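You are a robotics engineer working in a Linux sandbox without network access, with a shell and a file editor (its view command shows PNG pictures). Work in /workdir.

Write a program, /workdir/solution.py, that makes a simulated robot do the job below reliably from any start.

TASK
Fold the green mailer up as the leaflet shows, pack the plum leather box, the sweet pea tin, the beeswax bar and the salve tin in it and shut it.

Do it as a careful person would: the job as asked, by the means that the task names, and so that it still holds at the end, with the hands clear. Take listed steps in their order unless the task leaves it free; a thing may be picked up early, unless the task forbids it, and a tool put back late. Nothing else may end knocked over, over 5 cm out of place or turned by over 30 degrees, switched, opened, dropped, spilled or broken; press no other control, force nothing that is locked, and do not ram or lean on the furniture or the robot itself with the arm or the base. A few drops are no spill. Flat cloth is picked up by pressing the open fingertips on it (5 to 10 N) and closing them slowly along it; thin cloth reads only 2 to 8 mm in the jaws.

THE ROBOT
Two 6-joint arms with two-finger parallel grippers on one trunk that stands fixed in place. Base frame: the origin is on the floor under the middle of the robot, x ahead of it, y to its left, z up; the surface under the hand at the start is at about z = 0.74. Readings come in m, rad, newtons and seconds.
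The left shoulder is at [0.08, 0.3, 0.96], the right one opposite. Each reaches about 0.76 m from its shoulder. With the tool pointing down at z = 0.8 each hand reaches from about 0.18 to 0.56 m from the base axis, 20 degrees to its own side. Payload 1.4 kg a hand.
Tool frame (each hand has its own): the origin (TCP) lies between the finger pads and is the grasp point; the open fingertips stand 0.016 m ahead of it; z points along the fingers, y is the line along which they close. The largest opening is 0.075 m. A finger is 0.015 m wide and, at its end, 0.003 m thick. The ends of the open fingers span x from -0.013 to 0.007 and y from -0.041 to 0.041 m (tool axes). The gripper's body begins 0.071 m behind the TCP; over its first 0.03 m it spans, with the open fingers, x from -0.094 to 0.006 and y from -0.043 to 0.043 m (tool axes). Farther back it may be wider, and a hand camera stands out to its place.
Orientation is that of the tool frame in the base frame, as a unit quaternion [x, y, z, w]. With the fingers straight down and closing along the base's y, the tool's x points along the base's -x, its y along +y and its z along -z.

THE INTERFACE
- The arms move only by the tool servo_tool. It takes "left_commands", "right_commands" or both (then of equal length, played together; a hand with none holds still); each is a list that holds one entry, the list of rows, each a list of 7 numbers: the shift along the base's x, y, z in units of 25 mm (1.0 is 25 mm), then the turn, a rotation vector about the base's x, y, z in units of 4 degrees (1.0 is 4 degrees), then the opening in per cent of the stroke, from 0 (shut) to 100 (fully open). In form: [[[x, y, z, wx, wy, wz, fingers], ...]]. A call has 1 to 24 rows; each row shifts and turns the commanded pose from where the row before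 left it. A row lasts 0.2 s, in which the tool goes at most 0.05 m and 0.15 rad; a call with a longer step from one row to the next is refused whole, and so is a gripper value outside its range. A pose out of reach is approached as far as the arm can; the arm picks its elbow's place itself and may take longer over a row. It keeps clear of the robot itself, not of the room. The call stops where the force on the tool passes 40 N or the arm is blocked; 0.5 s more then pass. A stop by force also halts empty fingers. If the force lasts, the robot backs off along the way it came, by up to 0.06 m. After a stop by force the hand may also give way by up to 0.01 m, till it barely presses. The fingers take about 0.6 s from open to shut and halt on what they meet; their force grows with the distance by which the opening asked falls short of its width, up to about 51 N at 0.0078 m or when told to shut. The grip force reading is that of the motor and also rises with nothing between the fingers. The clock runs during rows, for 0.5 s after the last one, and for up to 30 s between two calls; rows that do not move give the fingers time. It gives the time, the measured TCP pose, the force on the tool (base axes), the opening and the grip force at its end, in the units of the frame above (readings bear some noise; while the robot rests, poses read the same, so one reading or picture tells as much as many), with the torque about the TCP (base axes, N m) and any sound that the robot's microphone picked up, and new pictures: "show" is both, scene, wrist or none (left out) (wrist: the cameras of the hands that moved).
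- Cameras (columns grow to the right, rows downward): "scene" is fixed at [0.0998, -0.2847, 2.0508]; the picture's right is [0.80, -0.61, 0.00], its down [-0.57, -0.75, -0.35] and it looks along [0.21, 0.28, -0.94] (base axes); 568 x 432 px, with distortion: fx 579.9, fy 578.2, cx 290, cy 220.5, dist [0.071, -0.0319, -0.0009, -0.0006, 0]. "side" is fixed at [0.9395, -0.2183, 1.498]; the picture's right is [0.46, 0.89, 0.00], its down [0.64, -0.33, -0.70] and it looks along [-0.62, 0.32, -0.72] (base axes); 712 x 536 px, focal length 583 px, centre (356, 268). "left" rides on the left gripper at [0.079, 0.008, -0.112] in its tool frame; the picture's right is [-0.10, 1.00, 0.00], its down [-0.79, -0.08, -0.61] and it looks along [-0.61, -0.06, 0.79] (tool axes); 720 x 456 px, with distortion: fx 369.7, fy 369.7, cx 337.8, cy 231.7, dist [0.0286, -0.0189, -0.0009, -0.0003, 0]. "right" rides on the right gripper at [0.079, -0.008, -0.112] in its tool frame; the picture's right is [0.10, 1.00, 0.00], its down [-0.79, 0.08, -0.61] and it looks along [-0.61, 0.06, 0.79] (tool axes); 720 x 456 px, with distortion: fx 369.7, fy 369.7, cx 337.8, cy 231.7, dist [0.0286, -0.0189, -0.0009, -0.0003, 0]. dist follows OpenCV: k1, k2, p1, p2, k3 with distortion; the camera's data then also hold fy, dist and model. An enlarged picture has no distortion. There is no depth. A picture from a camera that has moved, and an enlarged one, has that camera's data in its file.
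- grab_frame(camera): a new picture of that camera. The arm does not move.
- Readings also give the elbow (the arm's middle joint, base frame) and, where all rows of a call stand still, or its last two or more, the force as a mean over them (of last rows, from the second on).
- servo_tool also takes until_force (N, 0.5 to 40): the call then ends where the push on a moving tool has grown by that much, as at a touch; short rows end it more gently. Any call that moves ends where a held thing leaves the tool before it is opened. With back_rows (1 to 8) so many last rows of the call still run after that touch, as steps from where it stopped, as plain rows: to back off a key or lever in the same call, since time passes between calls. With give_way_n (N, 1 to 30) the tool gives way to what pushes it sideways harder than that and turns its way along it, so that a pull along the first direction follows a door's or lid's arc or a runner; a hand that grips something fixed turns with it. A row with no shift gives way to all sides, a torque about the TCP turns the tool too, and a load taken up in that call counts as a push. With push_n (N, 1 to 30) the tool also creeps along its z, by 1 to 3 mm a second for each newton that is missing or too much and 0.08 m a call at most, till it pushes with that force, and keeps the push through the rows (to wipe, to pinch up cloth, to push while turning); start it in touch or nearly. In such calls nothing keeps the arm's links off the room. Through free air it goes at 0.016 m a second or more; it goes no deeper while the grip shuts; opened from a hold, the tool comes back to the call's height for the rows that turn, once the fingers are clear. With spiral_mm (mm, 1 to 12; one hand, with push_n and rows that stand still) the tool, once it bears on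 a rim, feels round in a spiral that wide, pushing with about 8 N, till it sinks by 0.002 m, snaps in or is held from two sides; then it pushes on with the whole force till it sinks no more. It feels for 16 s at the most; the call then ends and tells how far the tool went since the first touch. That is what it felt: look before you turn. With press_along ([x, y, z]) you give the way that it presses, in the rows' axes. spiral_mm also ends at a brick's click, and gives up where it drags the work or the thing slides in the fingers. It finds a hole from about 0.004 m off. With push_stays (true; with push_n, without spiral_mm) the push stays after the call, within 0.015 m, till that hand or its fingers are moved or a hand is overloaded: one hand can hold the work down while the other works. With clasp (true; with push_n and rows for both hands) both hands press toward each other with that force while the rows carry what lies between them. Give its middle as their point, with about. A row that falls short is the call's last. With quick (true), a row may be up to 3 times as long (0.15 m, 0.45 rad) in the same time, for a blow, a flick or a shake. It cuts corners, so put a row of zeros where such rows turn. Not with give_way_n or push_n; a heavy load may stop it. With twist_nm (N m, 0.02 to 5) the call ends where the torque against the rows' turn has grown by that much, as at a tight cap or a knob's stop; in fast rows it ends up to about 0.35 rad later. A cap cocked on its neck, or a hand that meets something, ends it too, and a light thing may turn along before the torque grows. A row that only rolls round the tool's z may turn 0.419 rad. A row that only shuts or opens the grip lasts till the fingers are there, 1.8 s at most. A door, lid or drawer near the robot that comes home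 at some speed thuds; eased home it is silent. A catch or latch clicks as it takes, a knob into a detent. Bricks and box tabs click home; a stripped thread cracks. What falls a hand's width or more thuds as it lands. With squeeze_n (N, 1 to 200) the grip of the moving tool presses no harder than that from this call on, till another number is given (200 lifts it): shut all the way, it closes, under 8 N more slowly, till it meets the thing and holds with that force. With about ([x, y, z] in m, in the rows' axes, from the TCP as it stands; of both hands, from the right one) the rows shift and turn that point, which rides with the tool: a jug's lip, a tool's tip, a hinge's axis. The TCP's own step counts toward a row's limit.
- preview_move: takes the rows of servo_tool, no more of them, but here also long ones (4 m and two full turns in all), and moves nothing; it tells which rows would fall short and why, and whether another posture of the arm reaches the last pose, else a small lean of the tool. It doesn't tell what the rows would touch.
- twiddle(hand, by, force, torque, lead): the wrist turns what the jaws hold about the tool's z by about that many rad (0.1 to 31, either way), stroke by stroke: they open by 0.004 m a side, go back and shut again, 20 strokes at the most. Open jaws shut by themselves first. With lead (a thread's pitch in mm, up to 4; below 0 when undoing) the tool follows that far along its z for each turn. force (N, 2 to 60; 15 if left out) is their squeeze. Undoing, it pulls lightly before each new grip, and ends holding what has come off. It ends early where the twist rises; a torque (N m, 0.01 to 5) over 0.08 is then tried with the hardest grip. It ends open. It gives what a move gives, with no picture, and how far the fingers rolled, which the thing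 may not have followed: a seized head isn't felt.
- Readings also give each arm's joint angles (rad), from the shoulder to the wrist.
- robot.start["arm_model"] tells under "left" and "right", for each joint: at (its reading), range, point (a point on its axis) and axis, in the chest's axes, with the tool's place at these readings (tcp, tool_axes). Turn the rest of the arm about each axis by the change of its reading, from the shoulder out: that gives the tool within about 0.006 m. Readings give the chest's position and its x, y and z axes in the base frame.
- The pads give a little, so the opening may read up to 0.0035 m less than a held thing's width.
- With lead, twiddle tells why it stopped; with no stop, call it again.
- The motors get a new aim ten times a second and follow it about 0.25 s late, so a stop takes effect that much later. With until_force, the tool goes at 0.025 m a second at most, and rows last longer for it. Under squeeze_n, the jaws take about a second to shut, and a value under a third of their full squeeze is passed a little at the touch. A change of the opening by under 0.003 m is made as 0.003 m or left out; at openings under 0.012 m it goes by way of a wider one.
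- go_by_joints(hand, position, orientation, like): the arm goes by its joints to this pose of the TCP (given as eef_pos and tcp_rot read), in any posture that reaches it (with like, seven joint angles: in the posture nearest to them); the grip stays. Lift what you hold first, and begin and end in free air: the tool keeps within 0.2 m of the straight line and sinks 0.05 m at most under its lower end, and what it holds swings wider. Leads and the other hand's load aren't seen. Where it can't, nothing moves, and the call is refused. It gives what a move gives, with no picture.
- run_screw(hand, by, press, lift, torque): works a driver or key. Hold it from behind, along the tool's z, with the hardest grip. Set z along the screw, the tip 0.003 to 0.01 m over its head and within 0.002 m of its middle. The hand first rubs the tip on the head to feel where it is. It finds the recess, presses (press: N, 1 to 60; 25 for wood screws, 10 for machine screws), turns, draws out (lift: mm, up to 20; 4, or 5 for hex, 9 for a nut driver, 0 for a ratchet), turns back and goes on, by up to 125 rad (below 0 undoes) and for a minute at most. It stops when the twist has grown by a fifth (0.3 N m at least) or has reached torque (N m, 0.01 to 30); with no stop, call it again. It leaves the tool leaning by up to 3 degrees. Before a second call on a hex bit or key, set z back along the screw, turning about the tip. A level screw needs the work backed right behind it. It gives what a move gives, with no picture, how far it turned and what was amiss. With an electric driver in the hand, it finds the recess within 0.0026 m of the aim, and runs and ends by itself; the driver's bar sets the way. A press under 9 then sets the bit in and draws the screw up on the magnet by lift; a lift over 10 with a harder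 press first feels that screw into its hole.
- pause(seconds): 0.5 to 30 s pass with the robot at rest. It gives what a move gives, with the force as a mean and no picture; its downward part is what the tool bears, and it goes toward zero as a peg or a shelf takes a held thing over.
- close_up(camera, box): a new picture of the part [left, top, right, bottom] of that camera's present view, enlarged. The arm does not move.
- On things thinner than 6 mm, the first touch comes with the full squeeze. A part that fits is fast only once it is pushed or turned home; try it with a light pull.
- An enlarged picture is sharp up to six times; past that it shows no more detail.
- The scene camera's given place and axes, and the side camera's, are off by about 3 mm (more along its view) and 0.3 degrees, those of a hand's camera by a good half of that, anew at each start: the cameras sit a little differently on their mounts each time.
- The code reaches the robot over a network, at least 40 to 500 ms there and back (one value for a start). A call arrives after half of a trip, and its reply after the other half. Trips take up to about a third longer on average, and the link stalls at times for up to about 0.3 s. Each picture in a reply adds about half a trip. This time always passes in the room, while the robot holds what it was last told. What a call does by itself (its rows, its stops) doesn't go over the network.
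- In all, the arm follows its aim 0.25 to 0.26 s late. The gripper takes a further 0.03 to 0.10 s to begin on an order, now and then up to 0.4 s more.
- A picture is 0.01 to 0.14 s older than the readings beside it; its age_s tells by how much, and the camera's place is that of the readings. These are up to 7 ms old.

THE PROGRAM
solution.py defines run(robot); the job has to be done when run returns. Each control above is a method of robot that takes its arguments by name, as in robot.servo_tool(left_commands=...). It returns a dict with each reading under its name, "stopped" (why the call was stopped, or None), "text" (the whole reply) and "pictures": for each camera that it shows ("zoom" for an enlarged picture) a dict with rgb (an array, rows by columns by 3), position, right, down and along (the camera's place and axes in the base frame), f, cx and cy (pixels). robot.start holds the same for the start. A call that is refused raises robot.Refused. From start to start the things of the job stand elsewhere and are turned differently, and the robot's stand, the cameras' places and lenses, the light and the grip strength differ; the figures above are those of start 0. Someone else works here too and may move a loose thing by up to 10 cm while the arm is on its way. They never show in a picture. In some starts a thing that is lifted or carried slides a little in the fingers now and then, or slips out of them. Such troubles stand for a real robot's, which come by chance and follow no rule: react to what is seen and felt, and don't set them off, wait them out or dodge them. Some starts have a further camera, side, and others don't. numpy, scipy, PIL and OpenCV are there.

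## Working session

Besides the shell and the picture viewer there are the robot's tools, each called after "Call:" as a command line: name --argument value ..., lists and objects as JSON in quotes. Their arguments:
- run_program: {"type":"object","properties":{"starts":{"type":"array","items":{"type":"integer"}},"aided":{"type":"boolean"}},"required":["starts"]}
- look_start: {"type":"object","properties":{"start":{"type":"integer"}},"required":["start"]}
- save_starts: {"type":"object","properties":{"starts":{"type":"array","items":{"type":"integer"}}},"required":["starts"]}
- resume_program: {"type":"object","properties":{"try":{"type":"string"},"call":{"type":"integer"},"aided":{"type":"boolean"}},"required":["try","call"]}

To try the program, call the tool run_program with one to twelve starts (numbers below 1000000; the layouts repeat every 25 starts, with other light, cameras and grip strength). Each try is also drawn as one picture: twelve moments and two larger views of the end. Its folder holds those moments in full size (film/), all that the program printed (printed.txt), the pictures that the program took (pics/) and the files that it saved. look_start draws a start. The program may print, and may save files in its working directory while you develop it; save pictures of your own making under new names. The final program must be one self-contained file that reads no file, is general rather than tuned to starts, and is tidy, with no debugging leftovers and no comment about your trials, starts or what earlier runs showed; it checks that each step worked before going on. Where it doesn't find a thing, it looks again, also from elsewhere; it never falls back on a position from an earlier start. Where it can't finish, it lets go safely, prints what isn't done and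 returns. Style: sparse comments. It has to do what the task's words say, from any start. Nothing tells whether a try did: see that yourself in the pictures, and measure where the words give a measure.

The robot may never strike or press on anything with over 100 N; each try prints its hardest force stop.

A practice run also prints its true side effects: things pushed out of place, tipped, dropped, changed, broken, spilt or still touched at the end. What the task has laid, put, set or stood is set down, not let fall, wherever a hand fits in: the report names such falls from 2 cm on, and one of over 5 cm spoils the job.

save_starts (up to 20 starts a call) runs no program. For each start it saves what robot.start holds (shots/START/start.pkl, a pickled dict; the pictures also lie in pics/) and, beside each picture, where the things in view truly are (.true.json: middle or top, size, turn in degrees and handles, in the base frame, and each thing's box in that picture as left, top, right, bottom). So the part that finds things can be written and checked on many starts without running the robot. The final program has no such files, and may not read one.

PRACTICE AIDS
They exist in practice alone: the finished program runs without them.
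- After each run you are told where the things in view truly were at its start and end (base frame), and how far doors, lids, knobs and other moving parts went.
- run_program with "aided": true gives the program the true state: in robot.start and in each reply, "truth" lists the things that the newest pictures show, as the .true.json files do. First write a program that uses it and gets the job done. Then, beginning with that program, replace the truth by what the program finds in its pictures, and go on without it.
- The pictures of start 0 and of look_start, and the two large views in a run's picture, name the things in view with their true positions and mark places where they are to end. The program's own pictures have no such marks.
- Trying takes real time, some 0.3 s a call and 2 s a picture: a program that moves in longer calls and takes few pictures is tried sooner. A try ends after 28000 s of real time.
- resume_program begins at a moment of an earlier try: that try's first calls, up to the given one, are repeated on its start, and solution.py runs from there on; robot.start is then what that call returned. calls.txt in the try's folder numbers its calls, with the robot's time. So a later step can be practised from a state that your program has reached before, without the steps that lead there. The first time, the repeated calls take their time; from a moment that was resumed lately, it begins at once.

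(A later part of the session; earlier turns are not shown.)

View /workdir/runs/043_start112/film.png

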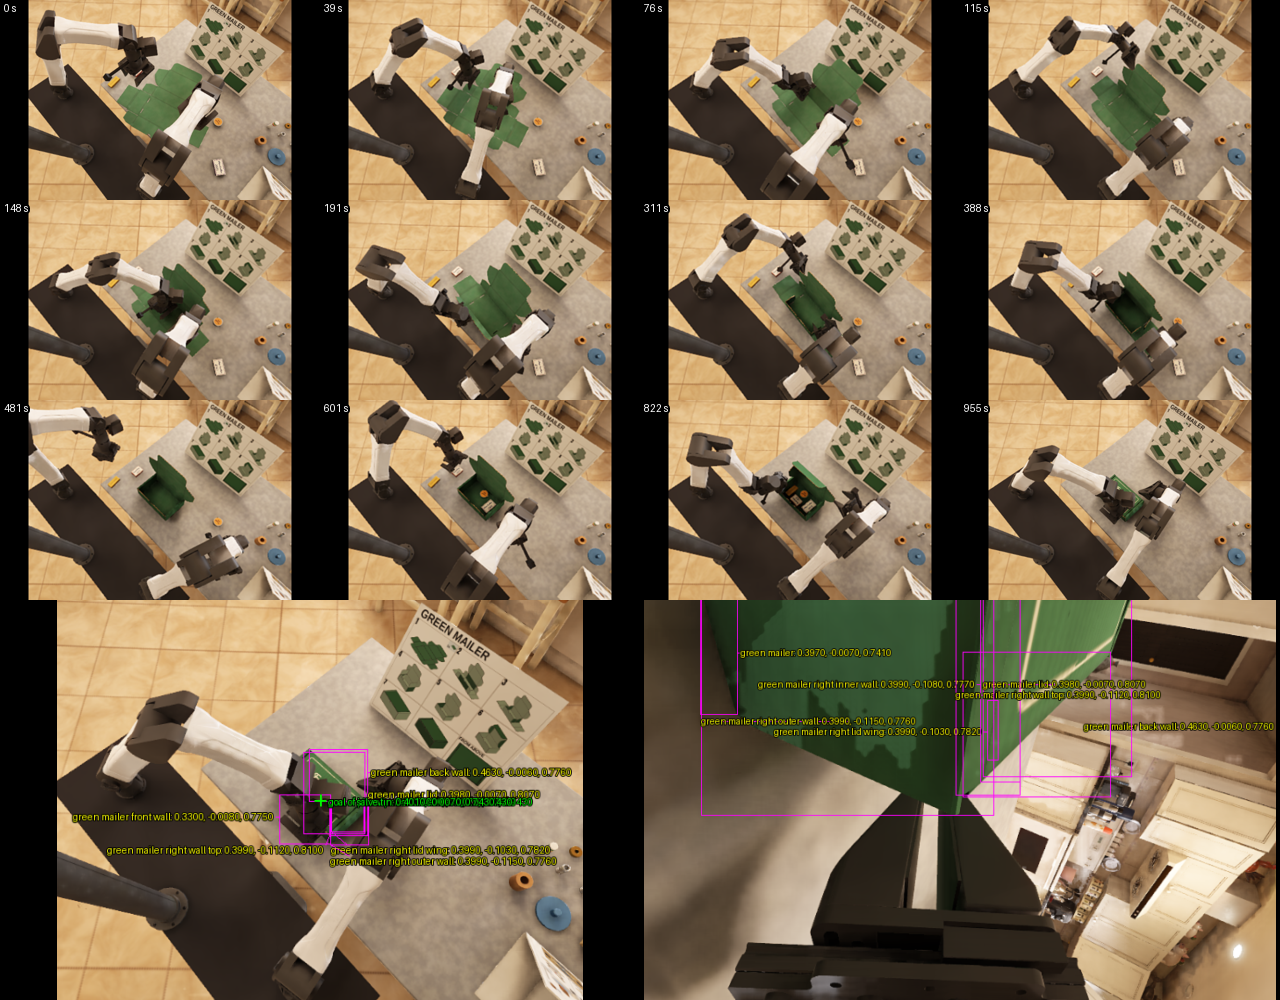

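```bash
cd /workdir; ls; wc -l src/*
```

```text
__pycache__
blank.py
cal1.pkl
cal1.py
cal2.py
cal3.pkl
cal3.py
cal4.py
cal5.py
cal6.py
cal7.py
dev.py
dry.py
dry_a.txt
dry_b.txt
e1.py
e2.py
e3.py
e4.py
e5.py
exp.py
feas.py
feas.txt
feas_a.txt
feas_b.txt
feas_c.txt
feas_d.txt
flow.py
geo.py
grip.py
ident.py
kin.py
last.sh
lg.sh
log.txt
ls_truth.py
mk.sh
mont.py
old
pics
pk.pkl
pk.py
pk2.py
pk_a.txt
pk_b.txt
plate.py
pp.py
rl.py
runs
shots
sm.py
solution.py
src
start0
sub.py
t1.py
t1b.py
t2.py
t3.py
t4.py
t5.py
t6.py
t7.py
t8.py
t9.py
util.py
vis.py
   151 src/a_core.py
    90 src/b_model.py
   246 src/c_space.py
   355 src/d_view.py
   104 src/e_items.py
   195 src/e_motion.py
    82 src/f_sight.py
   606 src/g_work.py
   160 src/h_lid.py
   165 src/i_pack.py
   385 src/k_job.py
   121 src/x_base.py
  2660 total
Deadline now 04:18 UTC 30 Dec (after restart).
Run 038: second side: walls stay 87 under first lock, top reaches 98. Pinch at z=38/30 N too weak to slide tabs -> pinch LOW (lean 40, tip z 20), no re-orientation (drags box 10 mm).
Lid plan: pack; hold by pressing side-wall top (bridge pose, tips y>=101); tuck pre-crease by pinch to ~112 (NOT more: its spring holds the lid); wings push to 160 at s=40,d=38; jaws straddle lid/tuck corner (tau 110 at lid 62), then press.
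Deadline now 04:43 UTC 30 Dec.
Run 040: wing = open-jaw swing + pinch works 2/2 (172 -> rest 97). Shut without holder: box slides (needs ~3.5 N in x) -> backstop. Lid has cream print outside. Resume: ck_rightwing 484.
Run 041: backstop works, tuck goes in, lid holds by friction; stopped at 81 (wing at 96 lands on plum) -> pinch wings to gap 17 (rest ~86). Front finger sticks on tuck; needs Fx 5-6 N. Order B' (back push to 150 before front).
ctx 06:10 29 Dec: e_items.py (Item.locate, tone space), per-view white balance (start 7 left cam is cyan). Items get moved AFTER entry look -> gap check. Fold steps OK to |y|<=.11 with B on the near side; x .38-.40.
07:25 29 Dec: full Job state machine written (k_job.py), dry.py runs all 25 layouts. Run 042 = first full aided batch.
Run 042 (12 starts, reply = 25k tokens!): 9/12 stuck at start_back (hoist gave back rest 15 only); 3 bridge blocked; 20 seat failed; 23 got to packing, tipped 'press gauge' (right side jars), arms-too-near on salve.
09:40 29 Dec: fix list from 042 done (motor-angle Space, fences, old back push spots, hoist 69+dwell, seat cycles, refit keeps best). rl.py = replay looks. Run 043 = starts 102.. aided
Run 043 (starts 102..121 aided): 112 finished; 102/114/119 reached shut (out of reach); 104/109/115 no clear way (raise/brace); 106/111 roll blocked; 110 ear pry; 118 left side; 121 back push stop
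```

```bash
cd /workdir; cat src/a_core.py src/b_model.py src/c_space.py
```

```text
import re
from collections import Counter
from contextlib import suppress
from itertools import chain, product
from operator import itemgetter

import cv2
import numpy as np
from scipy.spatial.transform import Rotation as Rot

HANDS = ('left', 'right')
SIDE = {'left': 1, 'right': -1}
OTHER = {'left': 'right', 'right': 'left'}
EX, EY, EZ = np.eye(3)
TABLE_Z = 0.74
rad, deg = np.radians, np.degrees


class Failure(Exception):
    pass


class Stopped(Failure):
    pass


class TooNear(Failure):
    pass


class NoPlan(Failure):
    pass


def mm(*values):
    return np.array(values, float) / 1000


def unit(v):
    return np.asarray(v, float) / np.linalg.norm(v)


def rot(axis, angle):
    return cv2.Rodrigues(np.asarray(axis, float) * float(angle))[0]


def rotvec(R):
    return Rot.from_matrix(R).as_rotvec()


def pose(R=np.eye(3), p=(0, 0, 0)):
    T = np.zeros(np.broadcast_shapes(np.shape(R)[:-2], np.shape(p)[:-1]) + (4, 4))
    T[..., :3, :3], T[..., :3, 3], T[..., 3, 3] = R, p, 1
    return T


def inv(T):
    return pose(T[:3, :3].T, -T[:3, :3].T @ T[:3, 3])


def apply(T, X):
    return np.asarray(X, float) @ T[:3, :3].T + T[:3, 3]


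def hinge(point, axis, angle):
    R = rot(axis, angle)
    return pose(R, point - R @ point)


def shifted(T, by):
    return pose(p=by) @ T


def between(A, B, t):
    turn = rotvec(B[:3, :3] @ A[:3, :3].T)
    return pose(rot(turn, t) @ A[:3, :3], A[:3, 3] + t * (B[:3, 3] - A[:3, 3]))


def distance(A, B):
    return np.linalg.norm(A[:3, 3] - B[:3, 3]), np.linalg.norm(rotvec(A[:3, :3] @ B[:3, :3].T))


def heading(T):
    return np.arctan2(T[1, 0], T[0, 0])


def steps(first, last, size):
    return np.linspace(first, last, max(2, int(np.ceil(abs(last - first) / size)) + 1))


Q_MIN = np.array([-2.583, -1.536, 0.3, -1.536, 0.035, -2.059])
Q_MAX = np.array([3.019, 2.059, 3.054, 1.536, 3.107, 2.059])
STIFFNESS = np.array([80, 80, 80, 10, 10, 10.0])
UPPER_ARM, FOREARM = 0.264, np.hypot(0.245, 0.06)
DOWN = np.diag([-1.0, 1.0, -1.0])
TIP, PALM, SLANT = mm(0, 0, 16), mm(6, 0, -71), mm(-33, 0, -6.4)
STROKE = 0.075


def joint_frames(hand, q):
    """Tool pose, and a point and the axis of each joint."""
    s = SIDE[hand]
    q0, q1, q2, q3, q4, q5 = np.moveaxis(q, -1, 0)[..., None]
    ahead = np.cos(q0) * EX - s * np.sin(q0) * EY
    across = np.cos(q0) * EY + s * np.sin(q0) * EX

    def slanted(angle):
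        return np.sin(angle) * ahead + np.cos(angle) * EZ

    foot = 0 * ahead + (0.06, 0.3 * s, 0.96)
    shoulder = foot + 0.02 * ahead
    elbow = shoulder + UPPER_ARM * slanted(q1)
    top = elbow + 0.245 * slanted(q1 + q2) + 0.06 * slanted(q1 + q2 - np.pi / 2)
    down, forward = slanted(q1 + q2 + q3), slanted(q1 + q2 + q3 - np.pi / 2)
    wrist = top + 0.074 * down
    z, side = np.sin(q4) * down - s * np.cos(q4) * across, np.sin(q4) * across + s * np.cos(q4) * down
    x, y = -np.cos(q5) * forward - s * np.sin(q5) * side, np.cos(q5) * side - s * np.sin(q5) * forward
    return (pose(np.stack([x, y, z], -1), wrist + 0.044 * x + 0.1663 * z),
            np.stack([foot, shoulder, elbow, top, wrist, wrist], -2),
            np.stack([0 * ahead - s * EZ, across, across, across, s * forward, -s * z], -2))


def give(hand, q, push, contact=TIP):
    """How far the soft joints' aims must lead for this point of the tool to exert this force."""
    T, points, axes = joint_frames(hand, q)
    tip = T[..., None, :3, :] @ (*contact, 1)
    return np.cross(axes, tip - points) @ np.asarray(push, float) / STIFFNESS


def solve_joints(hand, T):
    """Elbow-up joint angles for tool poses; the elbow's angle is negative where the arm is too short."""
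    s = SIDE[hand]
    x, y, z = np.moveaxis(T[..., :3, :] @ (-0.044, 0, -0.1663, 1) - (0.06, 0.3 * s, 0.96), -1, 0)
    yaw = np.arctan2(y, x)
    R = T[..., :3, :3] @ DOWN
    cos, sin = np.cos(yaw)[..., None], np.sin(yaw)[..., None]
    ahead, across = cos * R[..., 0, :] + sin * R[..., 1, :], cos * R[..., 1, :] - sin * R[..., 0, :]
    pitch = np.arctan2(ahead[..., 2], R[..., 2, 2])
    lean = -np.arcsin(np.clip(across[..., 2], -1, 1))
    roll = np.arctan2(across[..., 0], across[..., 1])
    u, v = np.hypot(x, y) - 0.02 + 0.074 * np.sin(pitch), z + 0.074 * np.cos(pitch)
    c = (u * u + v * v - UPPER_ARM ** 2 - FOREARM ** 2) / (2 * UPPER_ARM * FOREARM)
    bend = np.arccos(np.clip(c, -1, 1))
    shoulder = np.arctan2(u, v) - np.arctan2(FOREARM * np.sin(bend), UPPER_ARM + FOREARM * np.cos(bend))
    elbow = np.where(c > 1, -c, bend + np.arctan2(0.06, 0.245))
    return np.stack([-s * yaw, shoulder, elbow, pitch + np.pi - shoulder - elbow, np.pi / 2 + s * lean, s * roll], -1)


def joint_room(q):
    """How far the joints are from their limits, and the elbow and the wrist from lying straight."""
    return np.min([np.minimum(q - Q_MIN, Q_MAX - q).min(-1), q[..., 2] - 0.5, q[..., 4] - 0.09], 0)


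# The blank, in its own frame: origin under the middle of the floor, x toward the lid, y to the left.
CARD = 0.0028


class Panel:
    def __init__(self, parent, point, axis, outline, holes=()):
        self.parent, self.axis, self.point = parent, np.array(axis, float), mm(*point, 500 * CARD)
        self.rings = [np.array(ring, float) / 1000 for ring in (outline, *holes)]
        self.length = np.ptp(self.rings[0] @ self.axis[:2])
        hull = cv2.convexHull(np.array(outline, np.float32))[:, 0] / 1000
        sides = np.roll(hull, -1, 0) - hull
        self.walls = np.c_[sides[:, 1], -sides[:, 0]] / np.linalg.norm(sides, axis=1)[:, None]
        self.limits = (self.walls * hull).sum(1)
        spots, normals = [], []
        for k, ring in enumerate(self.rings):
            ahead = np.roll(ring, -1, 0)
            sense = np.sign((ring[:, 0] * ahead[:, 1] - ring[:, 1] * ahead[:, 0]).sum()) * (-1 if k else 1)
            for a, b in zip(ring, ahead):
                n = int(round(np.linalg.norm(b - a) / 0.005))
                for t in (np.arange(n) + 0.5) / max(n, 1):
                    spots.append([*(a + t * (b - a)), 0])
                    normals.append(sense * unit([b[1] - a[1], a[0] - b[0], 0]))
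        self.spots, self.normals = np.array(spots), np.array(normals)
        self.corners = np.r_[np.c_[hull, 0 * hull[:, 0]], self.spots[::5]] + CARD / 2 * EZ

    def beyond(self, flat):
        return (self.walls @ flat.T - self.limits[:, None]).max(0)


def make_panels():
    def both(half):
        return half + [(x, -y) for x, y in half[::-1]]

    def wide(half):
        return half + [(-x, y) for x, y in half[::-1]]

    slots = [[(a * 21.5, b * 98.8), (a * 49, b * 98.8), (a * 49, b * 104), (a * 21.5, b * 104)]
             for a in (1, -1) for b in (1, -1)]
    panels = {
        'floor': Panel(None, (0, 0), EZ, both([(-66.5, 108.2), (66.5, 108.2)]), slots),
        'front': Panel('floor', (-66.5, 0), EY, both(
            [(-123.3, 2), (-124.8, 5.6), (-128.4, 9.5), (-134, 11.3), (-134, 105), (-66.5, 105)])),
        'back': Panel('floor', (66.5, 0), -EY, both([(66.5, 105), (134.2, 105)])),
        'lid': Panel('back', (134.2, 0), -EY, both([(134.2, 97.5), (263.5, 97.5)])),
        'tuck': Panel('lid', (263.5, 0), -EY, both(
            [(263.5, 91.8), (302, 91.8), (311, 90.3), (317.7, 86.5), (323.3, 78.8), (325, 70)]))}
    ear = [(70, 104.8), (70, 162.5), (73.5, 166.6), (116, 166.6), (129, 142.5), (131.3, 104.8)]
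    for hand, s in SIDE.items():
        for name, parent, at, outline in (
                ('front ear', 'front', 104.8, [(-x, y) for x, y in ear]),
                ('back ear', 'back', 104.8, ear),
                ('outer', 'floor', 108.2, wide([(68, 108.2), (68, 176.3)])),
                ('top', hand + ' outer', 176.3, wide([(64, 176.3), (64, 183.1)])),
                ('inner', hand + ' top', 183.1, wide([(62.8, 183.1), (60.5, 248.3)])),
                ('wing', 'lid', 96, [(137, 96), (139, 106.5), (143, 115), (151, 126), (162.3, 136.3),
                                     (191.8, 155.2), (235.8, 155.2), (257.6, 96)])):
            panels[f'{hand} {name}'] = Panel(parent, (0, s * at), s * EX, [(x, s * y) for x, y in outline])
    for name, panel in panels.items():
        outside = (panel.spots + 0.0007 * panel.normals)[:, :2]
        panel.cut = np.all([other.beyond(outside) > 0 for other in panels.values() if other is not panel], 0)
        panel.chain = [] if panel.parent is None else panels[panel.parent].chain + [name]
    return panels


PANELS = make_panels()
FOLDS = [name for name in PANELS if name != 'floor']


def panel_poses(M, angles):
    """Pose of each panel, from the floor's pose and the fold angles in degrees."""
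    poses = {'floor': M}
    for name in FOLDS:
        panel = PANELS[name]
        poses[name] = poses[panel.parent] @ hinge(panel.point, panel.axis, rad(angles.get(name, 0)))
    return poses


def first_hit(eye, targets, poses, skip=None):
    """How far along each ray (1 at its target) the first panel lies."""
    nearest = np.full(len(targets), np.inf)
    for name, T in poses.items():
        if name != skip:
            start = (eye - T[:3, 3]) @ T[:3, :3]
            rays = (targets - eye) @ T[:3, :3]
            t = (np.clip(start[2], 0, CARD) - start[2]) / (rays[:, 2] + 1e-12)
            hit = (t > 0) & (PANELS[name].beyond(start[:2] + t[:, None] * rays[:, :2]) < 0)
            nearest[hit] = np.minimum(nearest[hit], t[hit])
    return nearest


def finger_balls():
    """Rows of x, y (outward from the pad), z and radius in mm."""
    balls = []
    for z, r, n in ((14.5, 1.5, 3), (8, 2, 3), (0, 2.4, 4), (-10, 3, 5), (-22, 5, 5), (-36, 8, 5), (-52, 11, 5), (-64, 12, 5)):
        slant = max(-94, -6 - (16 - z) * 88 / 73)
        for t in np.linspace(0, 1, n):
            thick = max(min(r, 3), r * (1 - 0.4 * t))
            balls.append((6 - r + t * (slant + 1.5 * thick - 6 + r), thick, z, thick))
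    return balls


def tool_balls(hand, finger, rail):
    """Centres, radii and the jaw that carries each."""
    eye = np.array([90, 8 * SIDE[hand], -122])
    balls = [(x, jaw * y, z, r, jaw) for x, y, z, r in finger for jaw in (1, -1)]
    balls += [(*ball, 0) for ball in rail]
    balls += [(-44, 0, -115, 32, 0), (-44, 0, -140, 33, 0), (-44, 0, -170, 42, 0), (*eye, 20, 0)]
    balls += [(*(eye * (t, t, 1)), 10, 0) for t in (0, 0.22, 0.44, 0.66)]
    balls = np.array(balls, float)
    return balls[:, :3] / 1000, balls[:, 3] / 1000, balls[:, 4]


FINE = {hand: tool_balls(hand, finger_balls(),
                         [(x, y, -86, 15) for x in (-79, -56, -32, -9) for y in (-28, 0, 28)]
                         + [(x, y, -78, 7) for x in (-87, -1) for y in (-36, 36)]) for hand in HANDS}
COARSE = {hand: tool_balls(hand, [(-3, 2, 4, 13), (-17, 5, -22, 24), (-14, 10, -55, 25), (-48, 9, -50, 24), (-81, 11, -64, 19)],
                           [(x, y, -85, 28) for x in (-74, -14) for y in (-23, 23)]) for hand in HANDS}
LINK_RADII = mm(41, 42, 41, 35, 35, 35, 52, 52, 46, 38, 38, 38)


def body(hand, q, gap, model):
    """Centres and radii of balls that cover the hand and the arm, for several sets of joint angles."""
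    centres, radii, jaws = model[hand]
    centres = centres + np.outer(jaws * gap / 2, EY)
    T, points, axes = joint_frames(hand, np.reshape(q, (-1, 6)))
    _, shoulder, elbow, top, wrist, _ = points.transpose(1, 0, 2)
    knee = elbow + (top - elbow) * 0.29 + np.cross(top - elbow, axes[:, 1]) * 0.175
    links = [wrist + 0.063 * SIDE[hand] * axes[:, 4], (wrist + top) / 2] + [top + t * (knee - top) for t in (0, 0.24, 0.48, 0.72, 1)]
    links += [(knee + elbow) / 2] + [elbow + t * (shoulder - elbow) for t in (0, 0.25, 0.5, 0.75)]
    tool = centres @ T[:, :3, :3].transpose(0, 2, 1) + T[:, None, :3, 3]
    return np.concatenate([tool, np.stack(links, 1)], 1), np.r_[radii, LINK_RADII]


def box_distance(X, T, half):
    beyond = np.abs(apply(inv(T), X)) - half
    return np.linalg.norm(np.maximum(beyond, 0), axis=-1) + np.minimum(beyond.max(-1), 0)


STAND = [(pose(p=(0.025, 0, 0.82)), mm(135, 440, 30)), (pose(p=(-0.1, 0, 1.2)), mm(40, 40, 400))]
MARGINS = np.r_[np.clip(0.14 * np.linalg.norm(FINE['left'][0] - TIP, axis=1) - 0.003, -0.002, 0.014), np.full(len(LINK_RADII), 0.016)]
ARM_MARGIN, STAND_MARGIN = 0.024, 0.016
TIGHT = 100


def stand_room(X, radii):
    return np.min([(box_distance(X[:, :-3], *box) - radii[:-3]).min(1) for box in STAND], 0)


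def apart(left, right):
    (X, a), (Y, b) = left, right
    return (np.linalg.norm(X[:, :, None] - Y[:, None], axis=-1) - a[:, None] - b).min((1, 2))


def overlap(X, radii, others):
    flat, (centres, sizes) = X.reshape(-1, 3).astype(np.float32), (np.float32(part) for part in others)
    room = np.sqrt(np.abs((flat ** 2).sum(1) + (centres ** 2).sum(1)[:, None] - 2 * centres @ flat.T)) - sizes[:, None]
    return (radii - room.min(0).reshape(X.shape[:2])).max(1)


class Space:
    """What a hand keeps clear of: the table, panels, boxes, the robot's stand and the other arm.

    The arms keep apart both where they are and where their motors' aims lead, as the robot's own check asks."""

    def __init__(self, motors, panels, boxes, cargo, arm=None, lead=None):
        self.motors, self.panels, self.boxes, self.cargo, self.arm, self.lead = motors, panels, boxes, cargo, arm, lead

    def beside(self, hand, T, gap, push=(0, 0, 0)):
        q = solve_joints(hand, T)
        arm, lead = ((X[0], radii) for X, radii in (body(hand, a, gap, COARSE) for a in (q, self.motors(hand, T) + give(hand, q, push))))
        return Space(self.motors, self.panels, self.boxes, self.cargo, arm, lead)

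    def room(self, X, reach):
        room = X[:, 2] - TABLE_Z
        for T, half in self.boxes:
            near = np.flatnonzero(X[:, 2] < T[2, 3] + np.abs(T[2, :3]) @ half + reach)
            room[near] = np.minimum(room[near], box_distance(X[near], T, half))
        for name, T in self.panels.items():
            off = np.abs(X @ T[:3, 2] - T[:3, 3] @ T[:3, 2] - CARD / 2) - CARD / 2
            near = np.flatnonzero(off < reach)
            flat = (X[near] - T[:3, 3]) @ T[:3, :2]
            beyond = PANELS[name].beyond(flat)
            room[near] = np.minimum(room[near], np.hypot(np.maximum(beyond, 0), np.maximum(off[near], 0)))
        return room

    def pierced(self, hand, T, gap):
        """For sequences of tool poses: at which of them a finger has passed through a panel."""
        centres, _, jaws = FINE[hand]
        X = (centres + np.outer(jaws * gap / 2, EY)) @ np.swapaxes(T[..., :3, :3], -1, -2) + T[..., None, :3, 3]
        hits = np.zeros(X.shape[:-1], bool)[..., 1:, :]
        for name, frame in self.panels.items():
            local = apply(inv(frame), X) - CARD / 2 * EZ
            before, after = local[..., :-1, :, :], local[..., 1:, :, :]
            over = before[..., 2] * after[..., 2] < 0
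            before, after = before[over], after[over]
            flat = (before + (after - before) * before[:, 2:] / (before - after)[:, 2:])[:, :2]
            hits[over] |= PANELS[name].beyond(flat) < 0.002
        return np.cumsum(hits.any(-1), -1) > 0

    def cost(self, hand, T, gap, extra=0.0, push=(0, 0, 0)):
        """Roughly the square, in mm, of how much room is missing at each tool pose; over TIGHT is too little."""
        q, lead = solve_joints(hand, T), self.motors(hand, T)
        cost = (np.maximum(0.115 - joint_room(lead), 0) * 110) ** 2
        live = np.flatnonzero(cost < 400)
        cost[cost >= 400] = 1e4
        if not len(live):
            return cost
        lead = lead[live] + give(hand, q[live], push)
        cost[live] += (np.maximum(0.04 - joint_room(lead), 0) * 100) ** 2
        lack = np.zeros(len(live))
        for angles, other in ((q[live], self.arm), (lead, self.lead)):
            X, radii = body(hand, angles, gap, COARSE)
            lack = np.maximum(lack, STAND_MARGIN - stand_room(X, radii))
            if other:
                lack = np.maximum(lack, overlap(X, radii, other) + ARM_MARGIN + extra)
        cost[live] += (800 * lack) ** 2
        live = live[cost[live] < 400]
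        X, radii = body(hand, q[live], gap, FINE)
        reach = np.tile(radii + MARGINS + extra, len(live))
        lack = 1000 * np.maximum(reach - self.room(X.reshape(-1, 3), reach), 0).reshape(X.shape[:2])
        cost[live] += 0.7 * lack.max(1, initial=0) ** 2 + 0.15 * (lack ** 2).sum(1)
        if hand in self.cargo and len(live):
            X = self.cargo[hand] @ T[live, :3, :3].transpose(0, 2, 1) + T[live, None, :3, 3]
            room = self.room(X.reshape(-1, 3), 0.014 + extra).reshape(X.shape[:2]).min(1)
            cost[live] += (1000 * np.maximum(0.014 + extra - room, 0)) ** 2
        return cost


def orientations():
    k = np.arange(190) + 0.5
    tilt, bearing = np.arccos(1 - 1.1 * k / len(k)), k * np.pi * (3 - 5 ** 0.5)
    leans = Rot.from_rotvec(np.c_[np.cos(bearing), np.sin(bearing), 0 * k] * tilt[:, None]).as_matrix()
    return np.array([lean @ rot(EZ, roll) @ DOWN for lean in leans for roll in rad(np.arange(0, 360, 15))])


ORIENTATIONS = orientations()
JITTER = Rot.from_rotvec(np.r_[[[0, 0, 0]], np.random.default_rng(0).normal(0, rad(4), (120, 3))]).as_matrix()


class Station:
    """A moment of a stroke: place(R) gives the tool poses for orientations R, and what each costs."""

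    def __init__(self, space, gap=0.0, push=(0, 0, 0), place=None):
        self.place, self.space, self.gap, self.push = place, space, gap, push


def steer(hand, stations):
    """Tool poses through the stations that keep the most room and turn little, and the worst cost among them."""
    options = [ORIENTATIONS] * len(stations)
    for _ in range(3):
        layers, total = [], None
        for station, R in zip(stations, options):
            T, wish = station.place(R)
            T, wish = T[wish < 200], wish[wish < 200]
            cost = station.space.cost(hand, T, station.gap, push=station.push)
            keep = np.flatnonzero(cost < 400)
            if not len(keep):
                return None, np.inf
            T, cost, own = T[keep], cost[keep], (cost + wish)[keep]
            came = None
            if layers:
                now, last = (np.float32(deg(solve_joints(hand, poses))) for poses in (T, layers[-1][0]))
                turn = (now ** 2).sum(1)[:, None] + (last ** 2).sum(1) - 2 * now @ last.T
                through = total.astype(np.float32) + 0.02 * turn + 2 * np.maximum(turn - 26 ** 2, 0)
                came = through.argmin(1)
                own = own + through[np.arange(len(came)), came]
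            layers.append((T, cost, came))
            total = own
        k, path, worst = total.argmin(), [], 0
        for T, cost, came in layers[::-1]:
            path.insert(0, T[k])
            worst = max(worst, cost[k])
            k = None if came is None else came[k]
        options = [JITTER @ T[:3, :3] for T in path]
    if np.abs(np.diff(solve_joints(hand, np.array(path)), axis=0)).max() > rad(32):
        worst = max(worst, 2 * TIGHT)
    return path, worst


def choose(hand, strokes, stations, wish):
    """The best of several whole strokes (stroke, station, 4, 4), and its worst cost."""
    worst, total = np.zeros(len(strokes)), np.array(wish, float)
    for k, station in enumerate(stations):
        live = np.flatnonzero(worst < 400)
        cost = station.space.cost(hand, strokes[live, k], station.gap, push=station.push)
        worst[live] = np.maximum(worst[live], cost)
        total[live] += cost / len(stations)
    best = np.argmin(total + worst)
    return best, worst[best]


def joint_line(hand, A, B, step=0.02):
    a, b = solve_joints(hand, A), solve_joints(hand, B)
    shift, turn = distance(A, B)
    n = int(np.ceil(max(shift, 0.22 * turn, 0.2 * np.abs(a - b).max(), step) / step))
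    return joint_frames(hand, a + np.arange(1, n + 1)[:, None] / n * (b - a))[0]


def route(hand, A, B, gaps, space, extra, tries):
    """A way between two tool poses that is clear for both openings of the jaws, as a list of poses, or None."""
    random = np.random.default_rng(1)
    cramped = {gap: 10 + 1.3 * space.cost(hand, np.array([A, B]), gap, extra) for gap in gaps}

    def clear(T):
        fade = np.clip(1.3 - np.linalg.norm(T[:, None, :3, 3] - [A[:3, 3], B[:3, 3]], axis=2) / 0.03, 0, 1)
        return all(np.all(space.cost(hand, T, gap, extra) < np.maximum((fade * ends).max(1), 20)) for gap, ends in cramped.items())

    def leg(C, D):
        line = np.concatenate([[C], joint_line(hand, C, D, 0.008)])
        return clear(line[::5]) and not any(space.pierced(hand, line, gap).any() for gap in gaps) and clear(line)

    def exits(T):
        ways = (EZ, -T[:3, 2], unit(EZ / 2 - T[:3, 2]), unit(EZ + SIDE[hand] * EY), SIDE[hand] * EY, unit(EZ - EX))
        places = [shifted(T, length * way) for length in (0.04, 0.08, 0.13) for way in ways]
        return [T] + [C for C in places if clear(C[None]) and leg(T, C)]

    if leg(A, B):
        return list(joint_line(hand, A, B))
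    starts, ends = exits(A), exits(B)
    ways = [(C, D) for C in starts for D in ends]
    ways.sort(key=lambda way: sum(distance(*pair)[0] for pair in zip((A, *way), (*way, B))))
    ways = ways[1:40]
    for k in range(tries):
        C, D = starts[random.integers(len(starts))], ends[random.integers(len(ends))]
        via = between(C, D, random.uniform(0.2, 0.8))
        spread = 0.03 + 0.0008 * k
        via = pose(rot(random.normal(0, 4 * spread, 3), 1) @ via[:3, :3],
                   via[:3, 3] + spread * (random.normal(0, 1, 3) + EZ + SIDE[hand] * EY / 2))
        if clear(via[None]):
            ways.append((C, via, D))
    for way in ways:
        if all(leg(C, D) for C, D in zip(way, way[1:])):
            return [T for C, D in zip((A, *way), (*way, B)) if C is not D for T in joint_line(hand, C, D)]
    return None
```

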